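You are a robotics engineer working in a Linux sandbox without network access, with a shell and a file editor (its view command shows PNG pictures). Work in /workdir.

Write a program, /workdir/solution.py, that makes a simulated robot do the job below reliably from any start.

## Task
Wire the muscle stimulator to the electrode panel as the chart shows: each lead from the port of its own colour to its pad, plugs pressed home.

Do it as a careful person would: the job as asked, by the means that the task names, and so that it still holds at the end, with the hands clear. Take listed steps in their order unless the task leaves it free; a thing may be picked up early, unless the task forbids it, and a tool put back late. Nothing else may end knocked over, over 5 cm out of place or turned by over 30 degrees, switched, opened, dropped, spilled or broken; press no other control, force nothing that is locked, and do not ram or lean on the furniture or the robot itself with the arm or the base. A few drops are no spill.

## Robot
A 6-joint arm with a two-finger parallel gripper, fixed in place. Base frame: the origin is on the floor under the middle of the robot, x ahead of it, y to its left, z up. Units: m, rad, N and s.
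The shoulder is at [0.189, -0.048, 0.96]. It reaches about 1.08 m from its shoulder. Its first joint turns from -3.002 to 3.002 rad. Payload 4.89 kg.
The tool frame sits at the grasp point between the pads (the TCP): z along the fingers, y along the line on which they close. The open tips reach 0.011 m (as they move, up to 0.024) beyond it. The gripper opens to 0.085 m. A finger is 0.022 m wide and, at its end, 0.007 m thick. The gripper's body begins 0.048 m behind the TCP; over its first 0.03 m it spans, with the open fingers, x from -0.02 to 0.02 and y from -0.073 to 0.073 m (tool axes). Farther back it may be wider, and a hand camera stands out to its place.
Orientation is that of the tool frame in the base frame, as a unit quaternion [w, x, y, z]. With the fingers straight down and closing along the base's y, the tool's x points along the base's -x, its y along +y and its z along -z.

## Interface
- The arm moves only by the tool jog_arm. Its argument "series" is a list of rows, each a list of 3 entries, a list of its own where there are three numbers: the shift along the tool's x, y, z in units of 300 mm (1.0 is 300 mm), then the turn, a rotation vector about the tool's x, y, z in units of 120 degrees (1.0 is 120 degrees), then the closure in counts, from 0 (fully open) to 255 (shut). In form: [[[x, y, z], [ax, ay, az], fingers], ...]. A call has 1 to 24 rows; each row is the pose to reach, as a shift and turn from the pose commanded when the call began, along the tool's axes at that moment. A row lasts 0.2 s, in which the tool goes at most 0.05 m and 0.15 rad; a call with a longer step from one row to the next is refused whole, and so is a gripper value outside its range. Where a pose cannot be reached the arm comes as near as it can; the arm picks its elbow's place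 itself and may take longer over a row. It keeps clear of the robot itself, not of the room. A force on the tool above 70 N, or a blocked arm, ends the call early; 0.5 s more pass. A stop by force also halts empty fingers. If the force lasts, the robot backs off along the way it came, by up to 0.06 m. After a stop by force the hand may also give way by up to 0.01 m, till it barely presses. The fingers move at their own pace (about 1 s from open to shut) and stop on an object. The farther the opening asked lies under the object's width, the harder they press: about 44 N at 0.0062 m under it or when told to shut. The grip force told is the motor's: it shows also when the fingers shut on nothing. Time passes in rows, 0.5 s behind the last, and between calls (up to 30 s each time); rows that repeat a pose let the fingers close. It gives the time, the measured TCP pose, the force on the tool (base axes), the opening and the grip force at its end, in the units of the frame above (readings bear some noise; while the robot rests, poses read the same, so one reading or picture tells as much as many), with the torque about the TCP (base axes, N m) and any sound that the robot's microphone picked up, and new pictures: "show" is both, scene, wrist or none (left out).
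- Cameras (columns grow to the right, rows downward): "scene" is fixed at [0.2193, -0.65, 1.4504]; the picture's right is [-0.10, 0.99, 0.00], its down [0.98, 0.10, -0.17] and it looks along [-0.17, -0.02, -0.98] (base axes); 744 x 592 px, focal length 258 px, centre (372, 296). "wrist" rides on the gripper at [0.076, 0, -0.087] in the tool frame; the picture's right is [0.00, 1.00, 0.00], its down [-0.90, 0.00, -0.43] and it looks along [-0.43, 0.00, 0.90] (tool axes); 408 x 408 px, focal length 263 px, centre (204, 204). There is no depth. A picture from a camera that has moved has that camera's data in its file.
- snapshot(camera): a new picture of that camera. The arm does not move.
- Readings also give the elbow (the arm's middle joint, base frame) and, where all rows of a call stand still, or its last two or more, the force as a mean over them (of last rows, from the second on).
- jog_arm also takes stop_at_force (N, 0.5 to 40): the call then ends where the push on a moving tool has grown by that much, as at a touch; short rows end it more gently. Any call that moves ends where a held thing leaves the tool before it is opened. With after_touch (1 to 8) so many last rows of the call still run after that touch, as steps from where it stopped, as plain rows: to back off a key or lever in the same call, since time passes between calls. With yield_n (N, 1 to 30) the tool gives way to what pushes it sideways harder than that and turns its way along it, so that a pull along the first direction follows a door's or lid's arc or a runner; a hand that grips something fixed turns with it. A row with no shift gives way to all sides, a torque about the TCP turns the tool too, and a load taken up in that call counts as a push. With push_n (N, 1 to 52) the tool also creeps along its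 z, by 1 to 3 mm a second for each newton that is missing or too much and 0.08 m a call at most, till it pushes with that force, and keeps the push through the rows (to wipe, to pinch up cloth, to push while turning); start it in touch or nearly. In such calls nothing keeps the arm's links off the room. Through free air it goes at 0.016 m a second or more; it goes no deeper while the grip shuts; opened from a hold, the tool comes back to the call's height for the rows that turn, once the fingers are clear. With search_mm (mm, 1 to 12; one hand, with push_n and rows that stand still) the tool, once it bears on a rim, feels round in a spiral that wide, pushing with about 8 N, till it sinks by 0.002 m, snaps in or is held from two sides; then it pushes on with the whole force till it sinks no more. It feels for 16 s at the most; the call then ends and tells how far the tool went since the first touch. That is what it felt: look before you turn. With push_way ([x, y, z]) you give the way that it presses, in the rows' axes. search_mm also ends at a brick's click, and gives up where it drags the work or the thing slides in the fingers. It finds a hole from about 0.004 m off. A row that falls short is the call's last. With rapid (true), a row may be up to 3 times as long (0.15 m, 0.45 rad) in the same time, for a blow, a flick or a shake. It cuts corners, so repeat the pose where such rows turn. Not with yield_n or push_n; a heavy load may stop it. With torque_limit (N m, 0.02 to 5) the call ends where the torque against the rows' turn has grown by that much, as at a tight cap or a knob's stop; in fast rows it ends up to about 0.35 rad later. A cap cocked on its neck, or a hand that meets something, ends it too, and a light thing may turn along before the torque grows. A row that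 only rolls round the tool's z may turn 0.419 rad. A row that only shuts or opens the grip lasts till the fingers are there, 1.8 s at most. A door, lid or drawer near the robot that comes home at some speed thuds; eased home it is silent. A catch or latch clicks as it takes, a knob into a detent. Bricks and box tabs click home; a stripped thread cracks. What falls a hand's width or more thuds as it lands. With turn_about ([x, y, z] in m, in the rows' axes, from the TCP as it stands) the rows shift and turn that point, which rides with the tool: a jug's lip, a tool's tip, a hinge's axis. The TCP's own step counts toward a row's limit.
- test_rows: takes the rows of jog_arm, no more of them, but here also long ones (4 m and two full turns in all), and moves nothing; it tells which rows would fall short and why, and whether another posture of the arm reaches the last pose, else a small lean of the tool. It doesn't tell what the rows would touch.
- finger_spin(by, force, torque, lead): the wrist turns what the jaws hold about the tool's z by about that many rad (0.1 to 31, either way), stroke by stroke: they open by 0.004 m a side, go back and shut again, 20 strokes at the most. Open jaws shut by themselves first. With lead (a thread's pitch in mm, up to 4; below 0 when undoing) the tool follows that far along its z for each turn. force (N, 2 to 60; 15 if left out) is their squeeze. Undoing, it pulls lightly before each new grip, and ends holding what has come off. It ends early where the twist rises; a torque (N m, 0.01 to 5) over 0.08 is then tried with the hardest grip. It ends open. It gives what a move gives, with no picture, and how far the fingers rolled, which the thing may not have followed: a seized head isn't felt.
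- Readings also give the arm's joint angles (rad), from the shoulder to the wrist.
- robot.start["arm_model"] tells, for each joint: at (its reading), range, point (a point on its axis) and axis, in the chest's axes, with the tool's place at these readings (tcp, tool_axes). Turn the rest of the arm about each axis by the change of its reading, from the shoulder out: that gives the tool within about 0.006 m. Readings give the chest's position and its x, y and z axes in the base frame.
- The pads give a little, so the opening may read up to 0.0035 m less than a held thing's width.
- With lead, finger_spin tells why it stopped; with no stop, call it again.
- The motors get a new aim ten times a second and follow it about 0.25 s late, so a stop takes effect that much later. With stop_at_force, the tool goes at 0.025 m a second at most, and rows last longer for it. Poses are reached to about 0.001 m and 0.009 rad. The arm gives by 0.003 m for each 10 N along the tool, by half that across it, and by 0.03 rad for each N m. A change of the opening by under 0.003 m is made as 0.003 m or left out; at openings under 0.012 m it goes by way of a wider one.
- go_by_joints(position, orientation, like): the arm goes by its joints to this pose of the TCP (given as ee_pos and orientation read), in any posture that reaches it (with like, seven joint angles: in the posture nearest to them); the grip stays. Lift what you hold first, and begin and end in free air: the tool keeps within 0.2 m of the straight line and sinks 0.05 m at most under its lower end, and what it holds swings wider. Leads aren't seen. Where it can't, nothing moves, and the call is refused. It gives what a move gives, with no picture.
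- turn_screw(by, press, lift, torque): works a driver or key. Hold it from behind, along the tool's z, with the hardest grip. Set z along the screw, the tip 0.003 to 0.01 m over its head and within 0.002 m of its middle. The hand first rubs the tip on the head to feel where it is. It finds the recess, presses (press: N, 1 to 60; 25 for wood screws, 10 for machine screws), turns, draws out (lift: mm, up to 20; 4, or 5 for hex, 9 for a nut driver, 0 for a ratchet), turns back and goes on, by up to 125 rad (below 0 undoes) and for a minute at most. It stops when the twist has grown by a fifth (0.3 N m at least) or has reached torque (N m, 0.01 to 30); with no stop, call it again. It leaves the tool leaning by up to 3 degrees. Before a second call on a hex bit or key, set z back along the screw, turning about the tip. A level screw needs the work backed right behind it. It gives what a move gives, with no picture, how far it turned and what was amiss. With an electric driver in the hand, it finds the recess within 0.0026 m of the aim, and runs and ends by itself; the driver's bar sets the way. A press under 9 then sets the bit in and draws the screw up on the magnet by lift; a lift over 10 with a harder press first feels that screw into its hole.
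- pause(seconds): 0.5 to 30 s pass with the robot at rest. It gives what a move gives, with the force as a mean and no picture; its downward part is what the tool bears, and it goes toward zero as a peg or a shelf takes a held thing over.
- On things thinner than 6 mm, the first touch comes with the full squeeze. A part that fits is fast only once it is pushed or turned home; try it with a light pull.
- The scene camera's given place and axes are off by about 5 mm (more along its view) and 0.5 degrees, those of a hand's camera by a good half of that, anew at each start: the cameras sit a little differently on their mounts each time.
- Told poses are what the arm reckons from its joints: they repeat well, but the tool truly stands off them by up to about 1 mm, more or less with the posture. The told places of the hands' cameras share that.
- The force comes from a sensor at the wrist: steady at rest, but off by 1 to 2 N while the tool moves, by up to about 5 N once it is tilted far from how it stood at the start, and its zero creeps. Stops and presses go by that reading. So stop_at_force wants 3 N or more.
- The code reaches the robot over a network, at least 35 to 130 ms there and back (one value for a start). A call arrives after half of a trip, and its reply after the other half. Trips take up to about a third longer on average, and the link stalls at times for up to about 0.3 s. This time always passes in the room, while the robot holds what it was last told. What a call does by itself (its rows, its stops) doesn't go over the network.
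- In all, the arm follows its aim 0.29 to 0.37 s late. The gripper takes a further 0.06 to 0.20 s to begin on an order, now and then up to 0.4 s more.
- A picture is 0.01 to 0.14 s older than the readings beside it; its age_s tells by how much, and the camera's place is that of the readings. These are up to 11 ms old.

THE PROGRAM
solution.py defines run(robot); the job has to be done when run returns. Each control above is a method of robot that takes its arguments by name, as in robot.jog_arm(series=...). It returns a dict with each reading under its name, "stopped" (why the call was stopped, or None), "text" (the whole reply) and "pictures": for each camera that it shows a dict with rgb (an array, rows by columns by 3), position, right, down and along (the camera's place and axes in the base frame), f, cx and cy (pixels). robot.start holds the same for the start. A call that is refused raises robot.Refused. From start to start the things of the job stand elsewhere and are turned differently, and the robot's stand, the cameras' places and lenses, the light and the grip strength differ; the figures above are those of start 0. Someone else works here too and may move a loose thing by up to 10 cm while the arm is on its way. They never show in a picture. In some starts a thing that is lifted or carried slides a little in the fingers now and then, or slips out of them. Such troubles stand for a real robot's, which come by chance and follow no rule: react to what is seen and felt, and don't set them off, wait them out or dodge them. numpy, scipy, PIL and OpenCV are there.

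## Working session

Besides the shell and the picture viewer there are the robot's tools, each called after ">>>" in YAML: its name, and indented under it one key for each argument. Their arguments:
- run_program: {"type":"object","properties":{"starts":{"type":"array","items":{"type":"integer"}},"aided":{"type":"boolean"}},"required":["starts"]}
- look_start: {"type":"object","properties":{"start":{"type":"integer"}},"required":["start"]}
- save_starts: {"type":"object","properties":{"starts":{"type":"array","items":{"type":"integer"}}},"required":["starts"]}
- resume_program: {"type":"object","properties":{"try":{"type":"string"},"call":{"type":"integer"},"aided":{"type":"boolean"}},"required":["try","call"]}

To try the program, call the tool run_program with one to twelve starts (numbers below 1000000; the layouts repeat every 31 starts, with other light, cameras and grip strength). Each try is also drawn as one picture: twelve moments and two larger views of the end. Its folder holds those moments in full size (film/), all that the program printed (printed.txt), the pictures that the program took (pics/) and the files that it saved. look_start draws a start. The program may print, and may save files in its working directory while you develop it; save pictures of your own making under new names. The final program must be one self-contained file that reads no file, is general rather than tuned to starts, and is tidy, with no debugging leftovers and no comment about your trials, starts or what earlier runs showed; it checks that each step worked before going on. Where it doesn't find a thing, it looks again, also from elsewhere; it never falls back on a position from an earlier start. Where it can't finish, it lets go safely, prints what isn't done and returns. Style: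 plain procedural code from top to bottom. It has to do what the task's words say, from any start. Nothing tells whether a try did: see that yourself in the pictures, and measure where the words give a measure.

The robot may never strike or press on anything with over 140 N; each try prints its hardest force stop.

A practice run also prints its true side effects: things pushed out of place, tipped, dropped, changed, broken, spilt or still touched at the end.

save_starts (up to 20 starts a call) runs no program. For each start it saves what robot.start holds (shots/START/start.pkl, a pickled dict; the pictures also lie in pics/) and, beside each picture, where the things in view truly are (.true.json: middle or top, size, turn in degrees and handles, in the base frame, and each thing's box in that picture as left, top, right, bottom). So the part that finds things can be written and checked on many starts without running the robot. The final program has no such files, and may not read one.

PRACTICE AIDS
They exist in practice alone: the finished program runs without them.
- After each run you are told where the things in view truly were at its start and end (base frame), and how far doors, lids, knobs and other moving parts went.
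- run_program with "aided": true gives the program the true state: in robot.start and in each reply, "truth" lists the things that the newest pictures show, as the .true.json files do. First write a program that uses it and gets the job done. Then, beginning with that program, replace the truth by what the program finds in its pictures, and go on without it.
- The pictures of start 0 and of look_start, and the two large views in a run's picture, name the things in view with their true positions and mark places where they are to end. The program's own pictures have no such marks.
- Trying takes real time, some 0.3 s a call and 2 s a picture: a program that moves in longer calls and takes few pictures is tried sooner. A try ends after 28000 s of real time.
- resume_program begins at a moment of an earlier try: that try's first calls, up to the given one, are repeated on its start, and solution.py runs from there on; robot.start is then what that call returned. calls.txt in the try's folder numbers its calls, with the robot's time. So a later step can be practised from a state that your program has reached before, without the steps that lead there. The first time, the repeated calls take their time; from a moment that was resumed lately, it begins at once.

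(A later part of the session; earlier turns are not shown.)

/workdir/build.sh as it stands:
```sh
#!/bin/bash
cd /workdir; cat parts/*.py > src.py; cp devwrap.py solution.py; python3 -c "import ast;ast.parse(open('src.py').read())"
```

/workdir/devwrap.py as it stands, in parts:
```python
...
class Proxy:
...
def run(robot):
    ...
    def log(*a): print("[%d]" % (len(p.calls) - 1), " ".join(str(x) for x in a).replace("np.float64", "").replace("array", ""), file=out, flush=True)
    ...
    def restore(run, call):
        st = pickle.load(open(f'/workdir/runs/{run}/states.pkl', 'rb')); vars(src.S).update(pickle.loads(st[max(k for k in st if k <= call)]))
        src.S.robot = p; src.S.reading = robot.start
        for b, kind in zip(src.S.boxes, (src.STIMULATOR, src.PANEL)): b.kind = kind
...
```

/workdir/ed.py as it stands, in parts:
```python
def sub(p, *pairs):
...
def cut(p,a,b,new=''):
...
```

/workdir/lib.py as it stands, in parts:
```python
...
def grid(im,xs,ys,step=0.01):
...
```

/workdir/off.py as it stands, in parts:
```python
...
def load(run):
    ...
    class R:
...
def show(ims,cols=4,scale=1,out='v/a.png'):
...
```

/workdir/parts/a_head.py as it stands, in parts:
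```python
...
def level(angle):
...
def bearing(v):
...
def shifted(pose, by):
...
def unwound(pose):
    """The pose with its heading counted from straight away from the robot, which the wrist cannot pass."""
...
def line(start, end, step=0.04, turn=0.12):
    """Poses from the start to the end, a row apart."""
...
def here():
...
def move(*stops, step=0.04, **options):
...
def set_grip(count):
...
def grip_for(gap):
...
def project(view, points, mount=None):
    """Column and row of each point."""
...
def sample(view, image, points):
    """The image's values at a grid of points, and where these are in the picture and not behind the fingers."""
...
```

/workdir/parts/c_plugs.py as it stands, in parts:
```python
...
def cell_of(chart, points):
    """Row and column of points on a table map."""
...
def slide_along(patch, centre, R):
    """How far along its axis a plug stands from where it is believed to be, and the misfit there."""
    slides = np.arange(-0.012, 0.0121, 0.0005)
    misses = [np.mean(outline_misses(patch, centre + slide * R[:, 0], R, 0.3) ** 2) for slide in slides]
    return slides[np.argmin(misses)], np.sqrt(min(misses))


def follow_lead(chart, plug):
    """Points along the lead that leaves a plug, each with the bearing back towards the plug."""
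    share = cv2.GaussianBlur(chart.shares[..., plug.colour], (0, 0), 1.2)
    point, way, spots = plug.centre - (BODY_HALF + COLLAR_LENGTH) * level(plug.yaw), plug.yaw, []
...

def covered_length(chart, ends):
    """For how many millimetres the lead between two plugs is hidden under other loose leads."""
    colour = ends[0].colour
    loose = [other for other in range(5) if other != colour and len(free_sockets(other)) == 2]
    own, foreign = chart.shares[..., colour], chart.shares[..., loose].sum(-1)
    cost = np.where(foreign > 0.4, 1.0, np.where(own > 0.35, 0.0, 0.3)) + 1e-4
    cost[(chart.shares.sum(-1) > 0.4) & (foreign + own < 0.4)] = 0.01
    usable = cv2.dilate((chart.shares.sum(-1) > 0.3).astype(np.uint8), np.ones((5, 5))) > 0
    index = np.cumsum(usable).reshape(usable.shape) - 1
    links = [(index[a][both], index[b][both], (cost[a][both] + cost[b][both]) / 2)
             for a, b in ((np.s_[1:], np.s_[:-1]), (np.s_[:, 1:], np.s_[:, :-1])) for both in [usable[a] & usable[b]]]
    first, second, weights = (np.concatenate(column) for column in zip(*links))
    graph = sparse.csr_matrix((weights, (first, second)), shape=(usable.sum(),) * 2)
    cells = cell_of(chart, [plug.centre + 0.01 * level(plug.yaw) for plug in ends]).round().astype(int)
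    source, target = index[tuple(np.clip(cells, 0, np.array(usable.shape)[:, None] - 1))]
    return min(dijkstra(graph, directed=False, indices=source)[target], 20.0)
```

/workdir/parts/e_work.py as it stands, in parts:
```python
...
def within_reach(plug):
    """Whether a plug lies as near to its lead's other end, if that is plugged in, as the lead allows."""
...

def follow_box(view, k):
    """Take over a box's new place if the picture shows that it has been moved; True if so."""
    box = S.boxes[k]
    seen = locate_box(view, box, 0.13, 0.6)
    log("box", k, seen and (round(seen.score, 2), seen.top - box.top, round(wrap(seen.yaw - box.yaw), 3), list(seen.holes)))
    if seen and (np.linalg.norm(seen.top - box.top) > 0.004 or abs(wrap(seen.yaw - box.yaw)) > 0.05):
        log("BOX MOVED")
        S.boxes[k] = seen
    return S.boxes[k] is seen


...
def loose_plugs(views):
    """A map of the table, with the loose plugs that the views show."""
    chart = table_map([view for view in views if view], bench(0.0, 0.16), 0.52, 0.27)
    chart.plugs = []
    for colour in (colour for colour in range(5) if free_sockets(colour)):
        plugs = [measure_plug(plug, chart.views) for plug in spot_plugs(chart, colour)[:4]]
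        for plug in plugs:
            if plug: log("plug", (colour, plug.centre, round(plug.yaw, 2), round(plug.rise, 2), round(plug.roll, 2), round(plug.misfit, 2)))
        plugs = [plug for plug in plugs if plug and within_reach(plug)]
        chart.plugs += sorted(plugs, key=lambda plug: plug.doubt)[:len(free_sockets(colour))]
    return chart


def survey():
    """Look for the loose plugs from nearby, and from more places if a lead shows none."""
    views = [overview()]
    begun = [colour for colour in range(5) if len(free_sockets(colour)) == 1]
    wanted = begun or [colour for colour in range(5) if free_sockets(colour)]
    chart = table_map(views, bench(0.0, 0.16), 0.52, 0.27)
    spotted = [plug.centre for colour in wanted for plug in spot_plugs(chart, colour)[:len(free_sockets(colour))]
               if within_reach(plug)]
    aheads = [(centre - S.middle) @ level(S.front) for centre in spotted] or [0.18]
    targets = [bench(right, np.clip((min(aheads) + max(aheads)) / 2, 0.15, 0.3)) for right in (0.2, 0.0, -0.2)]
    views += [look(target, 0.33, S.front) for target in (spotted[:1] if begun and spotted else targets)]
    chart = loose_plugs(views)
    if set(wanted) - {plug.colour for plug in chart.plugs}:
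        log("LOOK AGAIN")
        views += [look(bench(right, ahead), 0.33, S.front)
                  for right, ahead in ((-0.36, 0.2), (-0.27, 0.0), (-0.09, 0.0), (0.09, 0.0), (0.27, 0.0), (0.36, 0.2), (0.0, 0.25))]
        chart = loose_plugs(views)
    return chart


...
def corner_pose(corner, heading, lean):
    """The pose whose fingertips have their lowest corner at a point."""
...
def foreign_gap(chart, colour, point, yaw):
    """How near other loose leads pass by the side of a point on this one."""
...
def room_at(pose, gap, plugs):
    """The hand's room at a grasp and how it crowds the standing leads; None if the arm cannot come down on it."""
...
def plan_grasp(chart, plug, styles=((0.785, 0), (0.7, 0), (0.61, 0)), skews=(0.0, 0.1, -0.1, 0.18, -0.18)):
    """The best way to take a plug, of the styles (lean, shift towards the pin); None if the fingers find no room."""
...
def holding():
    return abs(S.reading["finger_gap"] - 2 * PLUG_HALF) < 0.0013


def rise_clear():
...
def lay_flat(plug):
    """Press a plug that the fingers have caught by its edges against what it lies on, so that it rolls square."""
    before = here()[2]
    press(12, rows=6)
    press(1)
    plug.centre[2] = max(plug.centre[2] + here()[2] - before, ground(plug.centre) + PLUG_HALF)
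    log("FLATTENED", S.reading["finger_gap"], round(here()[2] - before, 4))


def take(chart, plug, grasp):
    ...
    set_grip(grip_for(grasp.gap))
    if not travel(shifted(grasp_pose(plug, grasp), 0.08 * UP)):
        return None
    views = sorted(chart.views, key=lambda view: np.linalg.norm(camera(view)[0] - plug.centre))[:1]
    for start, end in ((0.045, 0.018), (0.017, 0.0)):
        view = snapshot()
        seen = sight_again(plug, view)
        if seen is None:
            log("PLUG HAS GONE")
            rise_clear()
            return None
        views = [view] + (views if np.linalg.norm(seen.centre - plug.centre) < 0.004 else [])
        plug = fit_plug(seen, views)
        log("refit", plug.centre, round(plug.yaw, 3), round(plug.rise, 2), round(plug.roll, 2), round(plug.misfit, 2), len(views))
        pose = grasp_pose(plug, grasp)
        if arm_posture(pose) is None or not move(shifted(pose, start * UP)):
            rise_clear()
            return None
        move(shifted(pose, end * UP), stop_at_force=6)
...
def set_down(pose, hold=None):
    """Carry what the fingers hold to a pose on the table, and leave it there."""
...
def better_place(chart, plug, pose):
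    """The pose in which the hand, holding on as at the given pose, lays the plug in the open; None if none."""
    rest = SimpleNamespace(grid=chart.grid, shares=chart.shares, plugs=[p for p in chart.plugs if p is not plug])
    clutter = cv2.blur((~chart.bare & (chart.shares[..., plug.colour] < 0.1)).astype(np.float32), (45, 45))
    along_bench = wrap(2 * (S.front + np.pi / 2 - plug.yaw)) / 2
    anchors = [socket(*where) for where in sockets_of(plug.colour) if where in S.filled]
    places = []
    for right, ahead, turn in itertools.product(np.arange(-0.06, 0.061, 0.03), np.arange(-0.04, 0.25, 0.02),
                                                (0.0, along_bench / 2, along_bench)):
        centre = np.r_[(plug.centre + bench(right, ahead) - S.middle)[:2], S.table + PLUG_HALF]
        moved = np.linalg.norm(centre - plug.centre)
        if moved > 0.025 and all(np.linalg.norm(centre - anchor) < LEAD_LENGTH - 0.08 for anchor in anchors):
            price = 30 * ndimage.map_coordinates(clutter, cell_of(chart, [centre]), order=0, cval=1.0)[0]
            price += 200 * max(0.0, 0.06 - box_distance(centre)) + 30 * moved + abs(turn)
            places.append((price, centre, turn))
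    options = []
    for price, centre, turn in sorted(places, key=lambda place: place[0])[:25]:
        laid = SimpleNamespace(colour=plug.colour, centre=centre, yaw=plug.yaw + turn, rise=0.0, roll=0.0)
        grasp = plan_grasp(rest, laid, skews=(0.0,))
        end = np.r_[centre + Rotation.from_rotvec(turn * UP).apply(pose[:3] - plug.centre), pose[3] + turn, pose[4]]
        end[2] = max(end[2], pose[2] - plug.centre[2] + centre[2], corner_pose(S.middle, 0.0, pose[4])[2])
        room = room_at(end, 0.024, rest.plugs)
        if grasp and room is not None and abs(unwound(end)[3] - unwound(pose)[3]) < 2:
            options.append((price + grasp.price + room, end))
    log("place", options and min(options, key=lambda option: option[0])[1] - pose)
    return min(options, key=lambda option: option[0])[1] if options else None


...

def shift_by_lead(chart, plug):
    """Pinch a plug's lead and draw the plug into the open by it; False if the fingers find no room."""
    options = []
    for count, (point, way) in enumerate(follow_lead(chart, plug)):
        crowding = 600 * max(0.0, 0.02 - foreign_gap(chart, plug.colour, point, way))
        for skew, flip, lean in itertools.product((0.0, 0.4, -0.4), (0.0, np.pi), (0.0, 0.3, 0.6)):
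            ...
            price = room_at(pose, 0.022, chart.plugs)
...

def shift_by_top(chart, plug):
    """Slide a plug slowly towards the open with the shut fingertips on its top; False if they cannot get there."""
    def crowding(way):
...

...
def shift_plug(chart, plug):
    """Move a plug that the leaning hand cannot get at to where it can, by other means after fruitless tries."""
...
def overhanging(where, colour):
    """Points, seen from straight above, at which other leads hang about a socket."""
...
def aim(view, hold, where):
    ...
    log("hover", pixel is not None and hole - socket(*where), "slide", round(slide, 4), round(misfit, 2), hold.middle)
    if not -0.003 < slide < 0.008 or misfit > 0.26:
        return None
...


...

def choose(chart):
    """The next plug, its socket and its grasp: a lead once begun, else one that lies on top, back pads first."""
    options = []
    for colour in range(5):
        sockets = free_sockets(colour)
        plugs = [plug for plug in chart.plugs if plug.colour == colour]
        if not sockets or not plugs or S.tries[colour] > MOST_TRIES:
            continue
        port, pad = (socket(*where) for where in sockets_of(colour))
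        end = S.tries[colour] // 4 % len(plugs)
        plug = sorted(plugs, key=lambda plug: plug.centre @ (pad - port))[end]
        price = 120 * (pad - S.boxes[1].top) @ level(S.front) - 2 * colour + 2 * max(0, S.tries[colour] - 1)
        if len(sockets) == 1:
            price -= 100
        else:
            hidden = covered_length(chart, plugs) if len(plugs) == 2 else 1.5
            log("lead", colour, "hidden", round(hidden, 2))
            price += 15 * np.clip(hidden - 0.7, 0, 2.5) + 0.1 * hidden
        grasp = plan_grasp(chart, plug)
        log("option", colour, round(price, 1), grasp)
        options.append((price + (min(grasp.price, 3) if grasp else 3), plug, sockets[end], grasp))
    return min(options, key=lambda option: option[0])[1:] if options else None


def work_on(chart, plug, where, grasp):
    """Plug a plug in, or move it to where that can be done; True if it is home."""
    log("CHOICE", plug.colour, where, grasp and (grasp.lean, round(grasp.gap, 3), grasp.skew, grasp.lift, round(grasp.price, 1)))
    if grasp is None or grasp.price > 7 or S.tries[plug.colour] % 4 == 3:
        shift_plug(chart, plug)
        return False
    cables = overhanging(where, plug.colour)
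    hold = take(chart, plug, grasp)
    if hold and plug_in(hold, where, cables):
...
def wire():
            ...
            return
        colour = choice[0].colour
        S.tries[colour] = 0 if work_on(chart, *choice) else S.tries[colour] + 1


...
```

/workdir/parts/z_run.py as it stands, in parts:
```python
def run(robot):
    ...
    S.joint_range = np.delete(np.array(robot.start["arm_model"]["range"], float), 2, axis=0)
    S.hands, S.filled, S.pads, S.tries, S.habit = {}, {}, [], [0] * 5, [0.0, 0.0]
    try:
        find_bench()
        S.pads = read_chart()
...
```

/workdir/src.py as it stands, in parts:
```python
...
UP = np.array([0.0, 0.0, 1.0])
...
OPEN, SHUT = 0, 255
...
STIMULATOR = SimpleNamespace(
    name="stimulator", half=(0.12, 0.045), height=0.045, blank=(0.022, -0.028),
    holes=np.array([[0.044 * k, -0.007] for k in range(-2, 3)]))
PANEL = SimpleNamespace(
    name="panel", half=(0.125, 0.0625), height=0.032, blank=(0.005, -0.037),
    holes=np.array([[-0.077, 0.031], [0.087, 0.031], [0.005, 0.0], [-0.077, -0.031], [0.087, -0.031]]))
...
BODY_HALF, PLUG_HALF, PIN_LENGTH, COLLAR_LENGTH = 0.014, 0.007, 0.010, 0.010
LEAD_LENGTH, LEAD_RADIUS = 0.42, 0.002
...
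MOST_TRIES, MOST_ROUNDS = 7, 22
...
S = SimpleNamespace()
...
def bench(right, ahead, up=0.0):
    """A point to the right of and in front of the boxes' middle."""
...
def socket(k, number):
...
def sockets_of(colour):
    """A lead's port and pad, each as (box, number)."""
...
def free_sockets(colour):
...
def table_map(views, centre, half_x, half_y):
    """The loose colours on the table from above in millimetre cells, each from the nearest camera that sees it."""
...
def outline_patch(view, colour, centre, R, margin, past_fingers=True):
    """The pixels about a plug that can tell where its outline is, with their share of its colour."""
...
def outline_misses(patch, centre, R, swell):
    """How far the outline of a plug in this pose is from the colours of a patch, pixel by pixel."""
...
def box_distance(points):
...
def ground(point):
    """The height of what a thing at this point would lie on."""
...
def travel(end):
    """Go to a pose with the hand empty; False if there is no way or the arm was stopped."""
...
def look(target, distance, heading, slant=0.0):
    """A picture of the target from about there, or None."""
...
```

View /workdir/v/a.png

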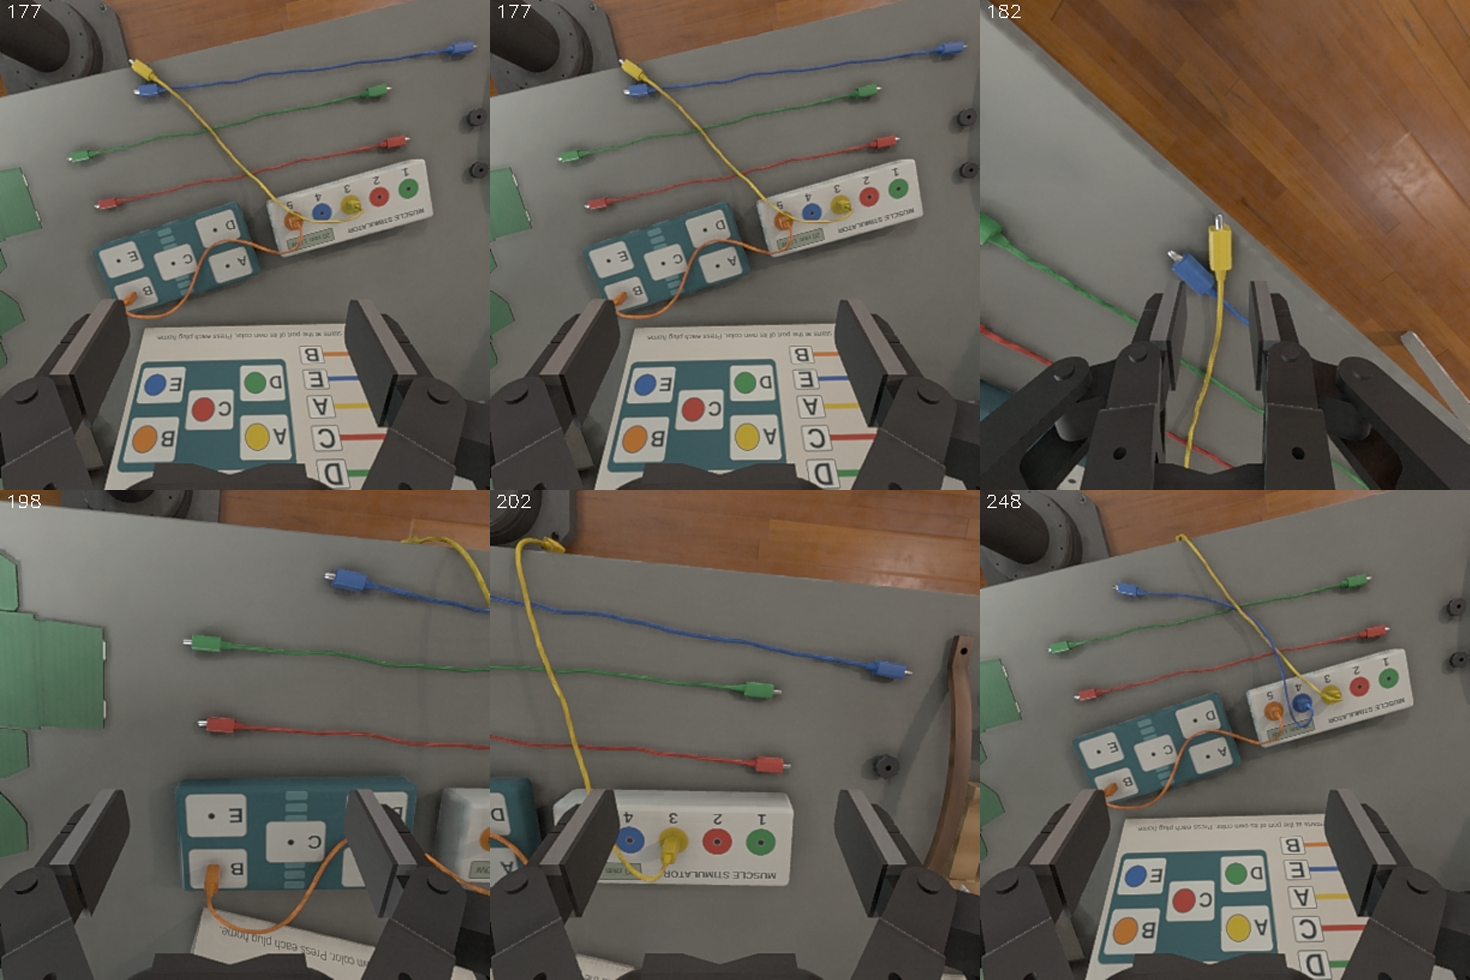

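```bash
cd /workdir && cat > /tmp/tb.py <<'E'
import sys; sys.path.insert(0,'/workdir')
from off import *
import os
src.log=lambda *a:0
ims=[]
for d in sorted(glob.glob('runs/02[45]_*')):
    run=d.split('/')[1]; calls,V=load(run); st=pickle.load(open(d+'/states.pkl','rb')); k=min(st); vars(S).update(pickle.loads(st[k]))
    for b,kind in zip(S.boxes,(STIMULATOR,PANEL)): b.kind=kind
    vs=[V[i] for i in sorted(V) if i>k][:4]
    ch=table_map(vs,bench(0,0.16),0.52,0.27)
    img=np.zeros(ch.grid.shape,np.float32)
    for v in vs:
        val,seen=sample(v,v.rgb,ch.grid); img[seen]=val[seen]
    img=255*(img/255)**.7
    T=[t for i in sorted(V) if i>k for t in (V[i].truth or []) if t['name'].endswith(' plug')][:30]
    a=np.array([(np.array(t['centre'])-S.middle)@level(S.front) for t in T])
    rows=(ch.grid[:,520]-S.middle)@level(S.front); bare=ch.bare[:,370:670].mean(1)
    o=np.argsort(rows); rows,bare=rows[o],bare[o]
    edge=rows[(rows>0.1)&(cv2.blur(bare[:,None],(1,31))[:,0]<0.5)]
    print(run,'plugs ahead',a.min().round(3),a.max().round(3),'edge',edge[:1].round(3))
    cv2.putText(img,run,(10,40),0,1.2,(255,255,255),2); ims.append(img)
show(ims,3,0.48)
E
python3 /tmp/tb.py
```

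```text
024_start0 plugs ahead 0.103 0.267 edge [0.302]
024_start11 plugs ahead 0.029 0.322 edge [0.305]
024_start12 plugs ahead 0.048 0.27 edge [0.289]
024_start4 plugs ahead 0.056 0.307 edge [0.3]
024_start6 plugs ahead 0.086 0.248 edge [0.292]
024_start9 plugs ahead 0.084 0.222 edge [0.277]
025_start13 plugs ahead 0.122 0.314 edge [0.318]
025_start14 plugs ahead 0.077 0.277 edge [0.286]
025_start15 plugs ahead 0.075 0.283 edge [0.297]
025_start17 plugs ahead 0.155 0.285 edge [0.316]
025_start18 plugs ahead 0.09 0.25 edge [0.299]
025_start19 plugs ahead 0.122 0.317 edge [0.324]
025_start20 plugs ahead 0.075 0.256 edge [0.278]
025_start21 plugs ahead 0.095 0.267 edge [0.301]
```

View /workdir/v/a.png

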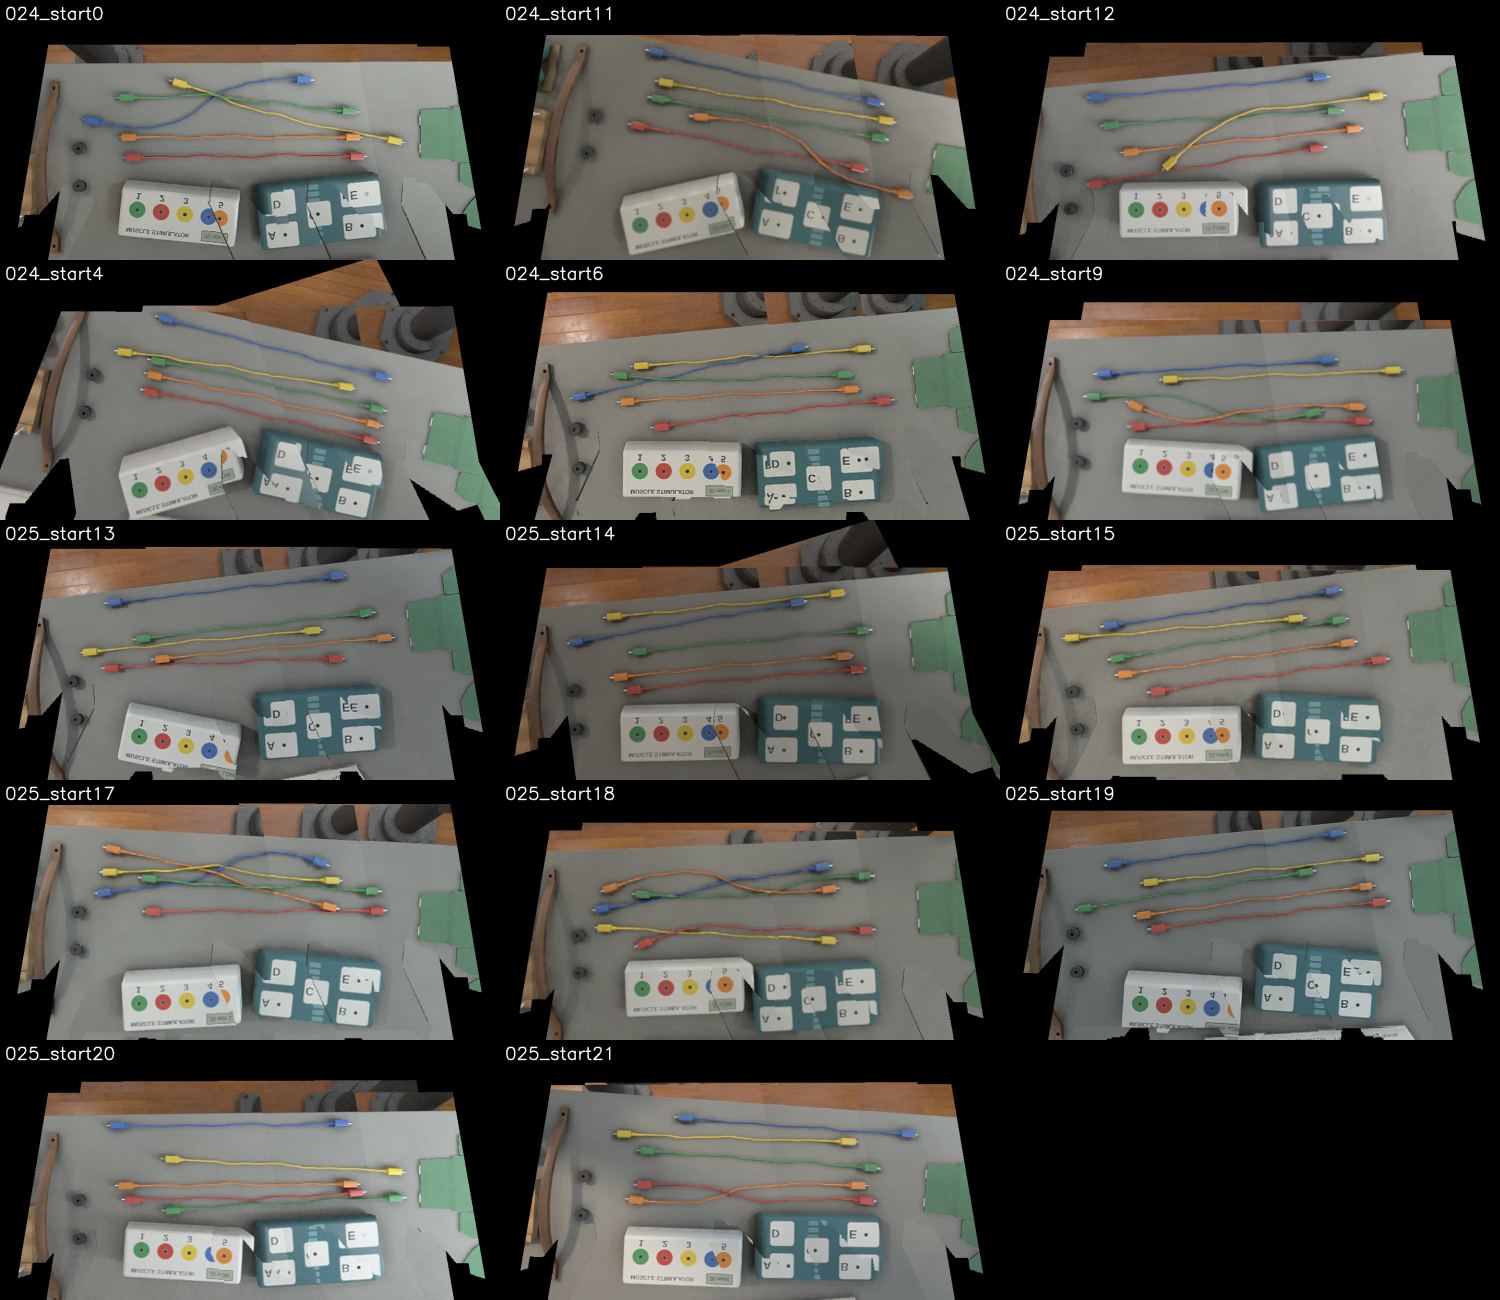

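```bash
cd /workdir && cat > /tmp/hv.py <<'E'
import sys,re; sys.path.insert(0,'/workdir')
from off import *
src.log=lambda *a:0
rows=[]
def one(patch,centre,R,w,prior):
    slides=np.arange(-0.012,0.0121,0.0005); out=[]
    for s in slides:
        m=outline_misses(patch,centre+s*R[:,0],R,0.3); out.append(np.mean(np.where(m>0,m,w*m)**2))
    out=np.array(out); k=np.argmin(out+prior*slides**2); return slides[k],np.sqrt(out[k])
for d in sorted(glob.glob('runs/02[45]_*')):
    run=d.split('/')[1]; calls,V=load(run); st=pickle.load(open(d+'/states.pkl','rb')); vars(S).update(pickle.loads(st[min(st)]))
    for l in open(d+'/log.txt'):
        m=re.match(r'\[(\d+)\] CHOICE (\d)',l)
        if m: col=int(m.group(2))
        m=re.match(r'\[(\d+)\] seat \[(.*)\] (\S+)',l)
        if m: mid=np.array(m.group(2).split(),float); ang=float(m.group(3))
        m=re.match(r'\[(\d+)\] hover',l)
        if m:
            v=V[int(m.group(1))]; place,R=v.tool
            posed=place+R@mid,R@Rotation.from_rotvec([0,ang-np.pi/2,0]).as_matrix()
            p=outline_patch(v,col,*posed,0.012,past_fingers=False)
            r=[*one(p,*posed,1,0),*one(p,*posed,.3,0)]
            # artificial slides
            for s in (-0.004,0.004):
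                q=(posed[0]-s*posed[1][:,0],posed[1]); r+=[one(outline_patch(v,col,*q,0.012,past_fingers=False),*q,.3,0)[0]-s]
            q=(posed[0]+0.006*posed[1][:,1],posed[1]); r+=[one(outline_patch(v,col,*q,0.012,past_fingers=False),*q,.3,0)[1]]
            q=(posed[0],posed[1]@Rotation.from_rotvec([0,.5,0]).as_matrix()); r+=[*one(outline_patch(v,col,*q,0.012,past_fingers=False),*q,.3,0)]
            rows.append((run,v.i,col,r))
A=np.array([r[3] for r in rows]); print(len(A)); print(np.percentile(A,[0,5,50,95,100],axis=0))
for r in rows:
    if r[3][1]>0.22 or abs(r[3][2])>0.0021 or r[3][3]>0.16: print(r[0],r[1],r[2],np.array(r[3]))
E
python3 /tmp/hv.py
```

```text
141
[[-0.001   0.0963 -0.0005  0.0684 -0.0005 -0.0005  0.2722 -0.003   0.0787]
 [ 0.      0.1126  0.      0.0807  0.      0.      0.2918 -0.001   0.0893]
 [ 0.0005  0.1509  0.001   0.1077  0.001   0.001   0.3368  0.0005  0.1168]
 [ 0.002   0.2172  0.002   0.1546  0.002   0.002   0.3677  0.002   0.1477]
 [ 0.0045  0.2941  0.0045  0.2438  0.0045  0.005   0.38    0.005   0.2402]]
024_start0 86 4 [0.0005 0.2248 0.0005 0.1283 0.0005 0.0005 0.3291 0.     0.1383]
024_start11 105 4 [0.0045 0.2941 0.0045 0.2438 0.0045 0.005  0.374  0.005  0.2402]
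024_start12 141 4 [0.0025 0.1589 0.0025 0.1224 0.0025 0.0025 0.3651 0.0025 0.1193]
024_start12 364 0 [0.002  0.192  0.0025 0.1775 0.0025 0.0025 0.3745 0.002  0.1688]
024_start12 399 0 [ 0.      0.1821  0.      0.1694  0.      0.      0.3747 -0.0005  0.172 ]
024_start9 50 4 [0.002  0.2242 0.0015 0.0989 0.0015 0.0015 0.2918 0.001  0.1029]
024_start9 163 2 [0.001  0.231  0.001  0.1327 0.001  0.001  0.2879 0.001  0.1377]
025_start15 371 0 [0.0005 0.1897 0.0005 0.1626 0.0005 0.0005 0.3607 0.     0.1764]
025_start18 176 2 [0.002  0.156  0.0025 0.1204 0.0025 0.0025 0.3361 0.0025 0.1304]
025_start18 515 0 [0.001  0.1782 0.001  0.164  0.001  0.001  0.3423 0.0005 0.1747]
025_start18 549 0 [0.0015 0.1821 0.0015 0.1681 0.0015 0.0015 0.3383 0.001  0.1793]
025_start19 75 4 [ 0.      0.286   0.      0.104   0.      0.      0.2861 -0.0005  0.1058]
025_start19 102 4 [0.003  0.2687 0.0025 0.1132 0.0025 0.0025 0.2852 0.003  0.1203]
025_start19 351 4 [0.0005 0.2561 0.0005 0.0996 0.0005 0.0005 0.3098 0.001  0.108 ]
025_start19 554 0 [0.0005 0.2172 0.0005 0.1696 0.0005 0.0005 0.3283 0.0005 0.1762]
025_start20 419 0 [0.0025 0.1562 0.0025 0.1414 0.0025 0.0025 0.3605 0.0025 0.1462]
```

```bash
cd /workdir && python3 - <<'E'
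from off import *
ims=[]
for run,i in (('024_start11',105),('024_start11',45),('025_start19',75),('024_start12',364)):
    calls,V=load(run); i=min(V,key=lambda k:abs(k-i)); im=255*(V[i].rgb/255)**.7; ims.append(im[200:380,120:300])
show(ims,4,2)
E
python3 tr.py 024_start11 98 107 orange | cut -c1-220
```

```text
98 snap {} [ 0.438 -0.434  0.959  1.383 -0.473] F None gap None ([0.36, -0.355, 0.747], 90, array([153., -91., 160.])) [] 
99 jog_ {'series': 2} [ 0.376 -0.357  0.787  3.117  0.782] F [-0.9, -2.5, 1.3] gap 0.0272 ([0.36, -0.355, 0.747], 90, array([-17.,   2.,  40.])) [] 
100 jog_ {'series': 2, 'stop_at_force': 6} [ 0.376 -0.356  0.77   3.109  0.79 ] F [-0.9, -2.6, 1.2] gap 0.0272 ([0.36, -0.355, 0.747], 90, array([-5.,  1., 28.])) [] 
101 jog_ {'series': 1} [ 0.376 -0.356  0.771  3.109  0.79 ] F [-1.1, -3.0, 3.1] gap 0.014 ([0.359, -0.357, 0.747], 90, array([-5., -1., 29.])) [] 
102 jog_ {'series': 4} [ 0.376 -0.356  0.83   3.11   0.79 ] F [-0.6, -2.3, 0.4] gap 0.014 ([0.356, -0.358, 0.804], 89, array([-5., -2., 33.])) [] 
103 jog_ {'series': 20} [ 0.348 -0.478  0.866  1.379 -0.779] F [-2.5, -1.1, 2.1] gap 0.014 ([0.34, -0.503, 0.847], 10, array([-5., -3., 32.])) [] 
104 jog_ {'series': 4} [ 0.339 -0.528  0.856  1.385 -0.779] F [-2.7, -1.3, 2.0] gap 0.014 ([0.33, -0.553, 0.837], 10, array([-5., -4., 32.])) [] 
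105 snap {} [ 0.339 -0.528  0.856  1.385 -0.779] F None gap None ([0.331, -0.553, 0.837], 10, array([-5., -3., 32.])) [] 
106 jog_ {'series': 20} [ 0.376 -0.356  0.81   3.105  0.795] F [-0.9, -2.9, 0.7] gap 0.014 ([0.356, -0.358, 0.784], 90, array([-5., -2., 33.])) [] 
107 jog_ {'series': 2} [ 0.376 -0.356  0.79   3.114  0.786] F [-1.0, -2.4, 1.2] gap 0.014 ([0.357, -0.358, 0.763], 89, array([-6., -2., 33.])) [] 
```

View /workdir/v/a.png

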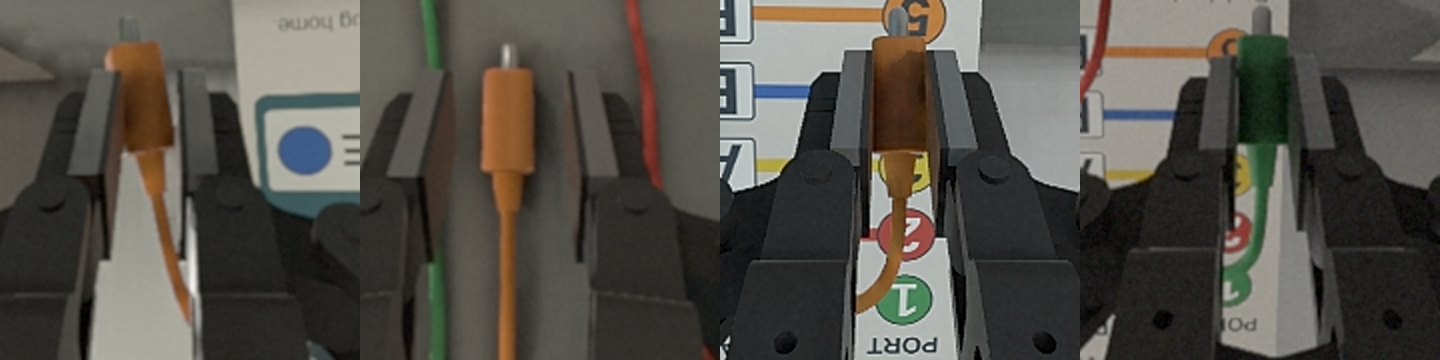

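```bash
cd /workdir && cat ed.py && python3 - <<'E'
from ed import *
sub('c_plugs.py',
('''    """How far along its axis a plug stands from where it is believed to be, and the misfit there."""
    slides = np.arange(-0.012, 0.0121, 0.0005)
    misses = [np.mean(outline_misses(patch, centre + slide * R[:, 0], R, 0.3) ** 2) for slide in slides]
    return slides[np.argmin(misses)], np.sqrt(min(misses))
''','''    """How far along its axis a plug stands from where it is believed to be, and the misfit there.

    The plug's colour outside its outline counts little, since a thing behind it may have the same.
    """
    slides = np.arange(-0.012, 0.0121, 0.0005)
    misses = np.array([outline_misses(patch, centre + slide * R[:, 0], R, 0.3) for slide in slides])
    misfits = np.sqrt(np.mean(np.maximum(misses, -0.3 * misses) ** 2, axis=1))
    return slides[misfits.argmin()], misfits.min()
'''),
('''def covered_length(''','''def far_end(view, colour, origin):
    """Points near the farthest place from the origin at which a lead is seen on the table, each with its bearing."""
    chart = table_map([view], bench(0.0, 0.16), 0.52, 0.27)
    thin = (chart.shares[..., colour] > 0.35) & (cv2.blur(chart.bare.astype(np.float32), (25, 25)) > 0.6)
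    pieces = ndimage.label(cv2.dilate(thin.astype(np.uint8), np.ones((15, 15))))[0]
    points = chart.grid[thin & (pieces == np.bincount(pieces[thin], minlength=1).argmax())]
    distance = np.linalg.norm(points - origin, axis=1)
    bands = [points[abs(distance.max(initial=0) - back - distance) < 0.005] for back in np.arange(0.02, 0.1, 0.012)]
    middles = [band.mean(0) for band in bands if len(band)]
    return [(point, bearing(outer - inner)) for outer, point, inner in zip(middles, middles[1:], middles[2:])]


def covered_length('''))
sub('e_work.py',
('''def follow_box(view, k):''','''def believable(plug):
    """Whether a plug is within its lead's reach, and not where a close look has twice shown none."""
    missed = sum(other.colour == plug.colour and np.linalg.norm(other.centre - plug.centre) < 0.012 for other in S.missed)
    return missed < 2 and within_reach(plug)


def follow_box(view, k):'''),
("plugs = [plug for plug in plugs if plug and within_reach(plug)]","plugs = [plug for plug in plugs if plug and believable(plug)]"),
('''        chart = loose_plugs(views)
    return chart
''','''        chart = loose_plugs(views)
    if S.known_table is None:
        things = [box.top for box in S.boxes] + [plug.centre for plug in chart.plugs]
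        S.known_table = cv2.convexHull(np.float32(things)[:, :2].copy())
    return chart
'''),
('''    return abs(S.reading["finger_gap"] - 2 * PLUG_HALF) < 0.0013
''','''    """Whether the fingers stand as wide as a plug's body, over its faces or over its edges."""
    return -0.0013 < S.reading["finger_gap"] - 2 * PLUG_HALF < 0.0045
'''),
('''    plug.centre[2] = max(plug.centre[2] + here()[2] - before, ground(plug.centre) + PLUG_HALF)
''','''    lowest = ground(plug.centre) + max(PLUG_HALF, S.reading["finger_gap"] / 2)
    plug.centre[2] = max(plug.centre[2] + here()[2] - before, lowest)
'''),
('''            log("PLUG HAS GONE")
''','''            log("PLUG HAS GONE")
            S.missed.append(plug)
'''),
('''    for right, ahead, turn in itertools.product(np.arange(-0.06, 0.061, 0.03), np.arange(-0.04, 0.25, 0.02),
                                                (0.0, along_bench / 2, along_bench)):
        centre = np.r_[(plug.centre + bench(right, ahead) - S.middle)[:2], S.table + PLUG_HALF]
        moved = np.linalg.norm(centre - plug.centre)
        if moved > 0.025 and all(np.linalg.norm(centre - anchor) < LEAD_LENGTH - 0.08 for anchor in anchors):
            price = 30 * ndimage.map_coordinates(clutter, cell_of(chart, [centre]), order=0, cval=1.0)[0]
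            price += 200 * max(0.0, 0.06 - box_distance(centre)) + 30 * moved + abs(turn)
            places.append((price, centre, turn))
''','''    for right, ahead in itertools.product(np.arange(-0.12, 0.121, 0.03), np.arange(0.06, 0.32, 0.02)):
        centre = bench((plug.centre - S.middle) @ level(S.front + np.pi / 2) + right, ahead, PLUG_HALF)
        moved, inside = np.linalg.norm(centre - plug.centre), cv2.pointPolygonTest(S.known_table, tuple(centre[:2]), True)
        if moved > 0.025 and inside > 0 and all(np.linalg.norm(centre - anchor) < LEAD_LENGTH - 0.08 for anchor in anchors):
            price = 30 * ndimage.map_coordinates(clutter, cell_of(chart, [centre]), order=0, cval=1.0)[0]
            price += 200 * max(0.0, 0.06 - box_distance(centre)) + 100 * max(0.0, 0.03 - inside) + 30 * moved
            places += [(price + abs(turn), centre, turn) for turn in (0.0, along_bench / 2, along_bench)]
'''),
("if not -0.003 < slide < 0.008 or misfit > 0.26:","if not -0.003 < slide < 0.008 or misfit > 0.22:"),
)
cut('e_work.py','def shift_by_lead(','def shift_by_top(','''def plan_pinch(chart, colour, spots, gap):
    """The best pose in which to pinch a lead at one of the spots; None if the fingers find no room."""
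    options = []
    for count, (point, way) in enumerate(spots):
        crowding = 600 * max(0.0, gap - foreign_gap(chart, colour, point, way))
        for skew, flip, lean in itertools.product((0.0, 0.4, -0.4), (0.0, np.pi), (0.0, 0.3, 0.6)):
            pose = corner_pose(np.r_[point[:2], S.table + 0.001], way + skew + flip, lean)
            price = room_at(pose, gap + 0.002, chart.plugs)
            if price is not None:
                options.append((price + crowding + 0.5 * abs(count - 1) + 5 * abs(skew) + 3 * lean, pose))
    price, pose = min(options, key=lambda option: option[0], default=(np.inf, None))
    log("pinch", round(price, 1), pose)
    return pose if price < 8 else None


def pinch(pose, gap):
    """Come down over a lead till the fingertips feel the table, and shut them; True if they hold it."""
    set_grip(grip_for(gap))
    if not travel(shifted(pose, 0.08 * UP)):
        return False
    move(shifted(pose, 0.05 * UP))
    move(shifted(pose, -0.004 * UP), stop_at_force=4)
    if here()[2] < pose[2] + 0.003:
        move(shifted(here(), 0.0012 * UP))
        set_grip(SHUT)
        log("pinched", here() - unwound(pose), S.reading["finger_gap"])
    if 0.0005 < S.reading["finger_gap"] < 0.0065:
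        return True
    set_grip(grip_for(gap))
    rise_clear()
    return False


def shift_by_lead(chart, plug):
    """Pinch a plug's lead and draw the plug into the open by it; False if the fingers find no room."""
    pose = plan_pinch(chart, plug.colour, follow_lead(chart, plug), 0.02)
    if pose is not None and pinch(pose, 0.02):
        pose = here()
        move(shifted(pose, 0.02 * UP))
        place = better_place(chart, plug, pose)
        set_down(pose if place is None else place)
    return pose is not None


def haul_in(chart, colour):
    """Lift a lead by its far end and draw it in, to bring back a plug that is out of sight, as over the table's edge."""
    origin = next((socket(*where) for where in sockets_of(colour) if where in S.filled), S.middle)
    spots = far_end(chart.views[0], colour, origin)
    view = spots and look(spots[0][0], 0.3, S.front)
    pose = plan_pinch(chart, colour, far_end(view, colour, origin), 0.03) if view else None
    log("HAUL", colour, spots[:1], pose)
    if pose is not None and pinch(pose, 0.03):
        pose = here()
        inward = bench(0.7 * (pose[:3] - S.middle) @ level(S.front + np.pi / 2), 0.14) - np.r_[pose[:2], S.table]
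        move(shifted(pose, 0.12 * UP + 0.25 * inward), shifted(pose, 0.1 * UP + 0.6 * inward), step=0.015)
        set_down(shifted(pose, inward + 0.01 * UP))


''')
cut('e_work.py','def choose(','def work_on(','''def choose(chart):
    """The next lead, with its plug, socket and grasp: one once begun, else one that lies on top, back pads first."""
    options = []
    for colour in (colour for colour in range(5) if free_sockets(colour) and S.tries[colour] <= MOST_TRIES):
        sockets, plugs = free_sockets(colour), [plug for plug in chart.plugs if plug.colour == colour]
        port, pad = (socket(*where) for where in sockets_of(colour))
        price = 120 * (pad - S.boxes[1].top) @ level(S.front) - 2 * colour + 2 * max(0, S.tries[colour] - 1)
        if len(sockets) == 1:
            price -= 100
        else:
            hidden = covered_length(chart, plugs) if len(plugs) == 2 else 1.5
            log("lead", colour, "hidden", round(hidden, 2))
            price += 15 * np.clip(hidden - 0.7, 0, 2.5) + 0.1 * hidden
        if not plugs:
            options.append((price + 40, colour, None, None, None))
            continue
        end = S.tries[colour] // 4 % len(plugs)
        plug = sorted(plugs, key=lambda plug: plug.centre @ (pad - port))[end]
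        grasp = plan_grasp(chart, plug)
        log("option", colour, round(price, 1), grasp)
        options.append((price + (min(grasp.price, 3) if grasp else 3), colour, plug, sockets[end], grasp))
    return min(options, key=lambda option: option[0])[1:] if options else None


''')
sub('e_work.py',
('''def work_on(chart, plug, where, grasp):''','''def work_on(chart, colour, plug, where, grasp):'''),
('''    log("CHOICE", plug.colour, where,''','''    log("CHOICE", colour, where,'''),
('''    if grasp is None or grasp.price > 7 or S.tries[plug.colour] % 4 == 3:
        shift_plug(chart, plug)
        return False
    cables = overhanging(where, plug.colour)
''','''    if plug is None:
        haul_in(chart, colour)
        return False
    if grasp is None or grasp.price > 7 or S.tries[colour] % 4 == 3:
        shift_plug(chart, plug)
        return False
    cables = overhanging(where, colour)
'''),
('''        colour = choice[0].colour
        S.tries[colour] = 0 if work_on(chart, *choice) else S.tries[colour] + 1
''','''        S.tries[choice[0]] = 0 if work_on(chart, *choice) else S.tries[choice[0]] + 1
'''))
sub('z_run.py',("[0] * 5, [0.0, 0.0]\n","[0] * 5, [0.0, 0.0]\n    S.known_table, S.missed = None, []\n"))
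E
sed -i 's/|SLID|/|SLID|HAUL|/' res.py; ./build.sh
cat > /tmp/fe.py <<'E'
import sys,re; sys.path.insert(0,'/workdir')
from off import *
run='025_start14'; d='runs/'+run
calls,V=load(run); st=pickle.load(open(d+'/states.pkl','rb')); print(sorted(st)); vars(S).update(pickle.loads(st[max(k for k in st if k<=200)]))
for b,kind in zip(S.boxes,(STIMULATOR,PANEL)): b.kind=kind
ims=[]
for i in [i for i in sorted(V) if 192<=i<=250][:12]:
    v=V[i]; sp=far_end(v,2,socket(0,2)); im=(255*(v.rgb/255)**.7).astype(np.uint8).copy()
    for p,w in sp:
        a,b=project(v,np.array([p,p+0.02*level(w+np.pi/2)])).round().astype(int); cv2.line(im,tuple(a.tolist()),tuple(b.tolist()),(255,0,255),1)
    cv2.putText(im,str(i),(4,14),0,.5,(255,255,255),1); ims.append(im)
show(ims,4,.9)
E
python3 /tmp/fe.py
```

```text
def sub(p, *pairs):
    p='/workdir/parts/'+p; s=open(p).read()
    for a,b in pairs:
        assert s.count(a)==1,(p,a,s.count(a))
        s=s.replace(a,b)
    open(p,'w').write(s)
def cut(p,a,b,new=''):
    p='/workdir/parts/'+p; s=open(p).read(); i=s.index(a); j=s.index(b,i); open(p,'w').write(s[:i]+new+s[j:])
[28, 51, 87, 104, 136, 174, 193, 245, 259, 271, 279, 312, 330, 344, 358, 367, 386, 420, 469, 504, 572]
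```

View /workdir/v/a.png

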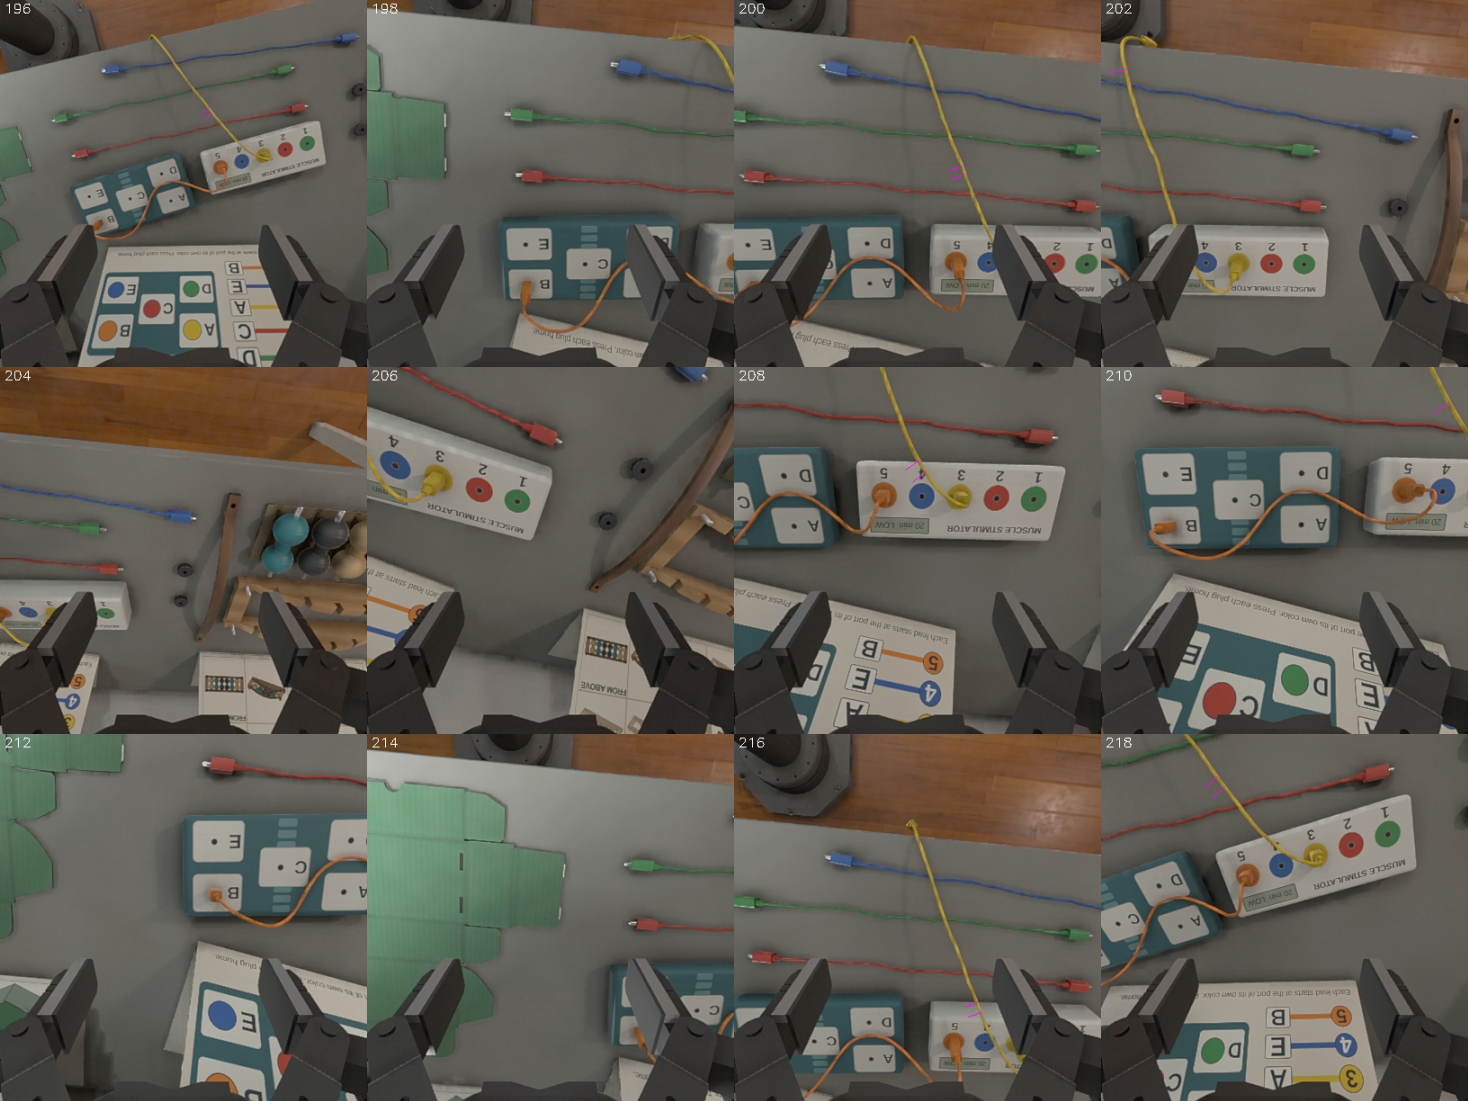

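```bash
cd /workdir && python3 - <<'E'
from ed import *
sub('c_plugs.py',
("(cv2.blur(chart.bare.astype(np.float32), (25, 25)) > 0.6)","(cv2.blur(chart.bare.astype(np.float32), (51, 51)) > 0.55)"),
("cv2.dilate(thin.astype(np.uint8), np.ones((15, 15))))[0]","cv2.dilate(thin.astype(np.uint8), np.ones((21, 21))))[0]"),
("for back in np.arange(0.02, 0.1, 0.012)]","for back in np.arange(0.005, 0.09, 0.012)]"))
E
./build.sh; sed -i 's/if 192<=i<=250\]\[:12\]/if i in (196,200,216,248)]/' /tmp/fe.py
cat >> /tmp/fe.py <<'E'
for col in (0,1,3,4):
    v=V[[i for i in sorted(V) if i>28][0]]; sp=far_end(v,col,S.middle); im=(255*(v.rgb/255)**.7).astype(np.uint8).copy()
    for p,w in sp:
        a,b=project(v,np.array([p,p+0.02*level(w+np.pi/2)])).round().astype(int); cv2.line(im,tuple(a.tolist()),tuple(b.tolist()),(255,0,255),1)
    ims.append(im)
show(ims,4,.9)
E
python3 /tmp/fe.py
```

```text
[28, 51, 87, 104, 136, 174, 193, 245, 259, 271, 279, 312, 330, 344, 358, 367, 386, 420, 469, 504, 572]
```

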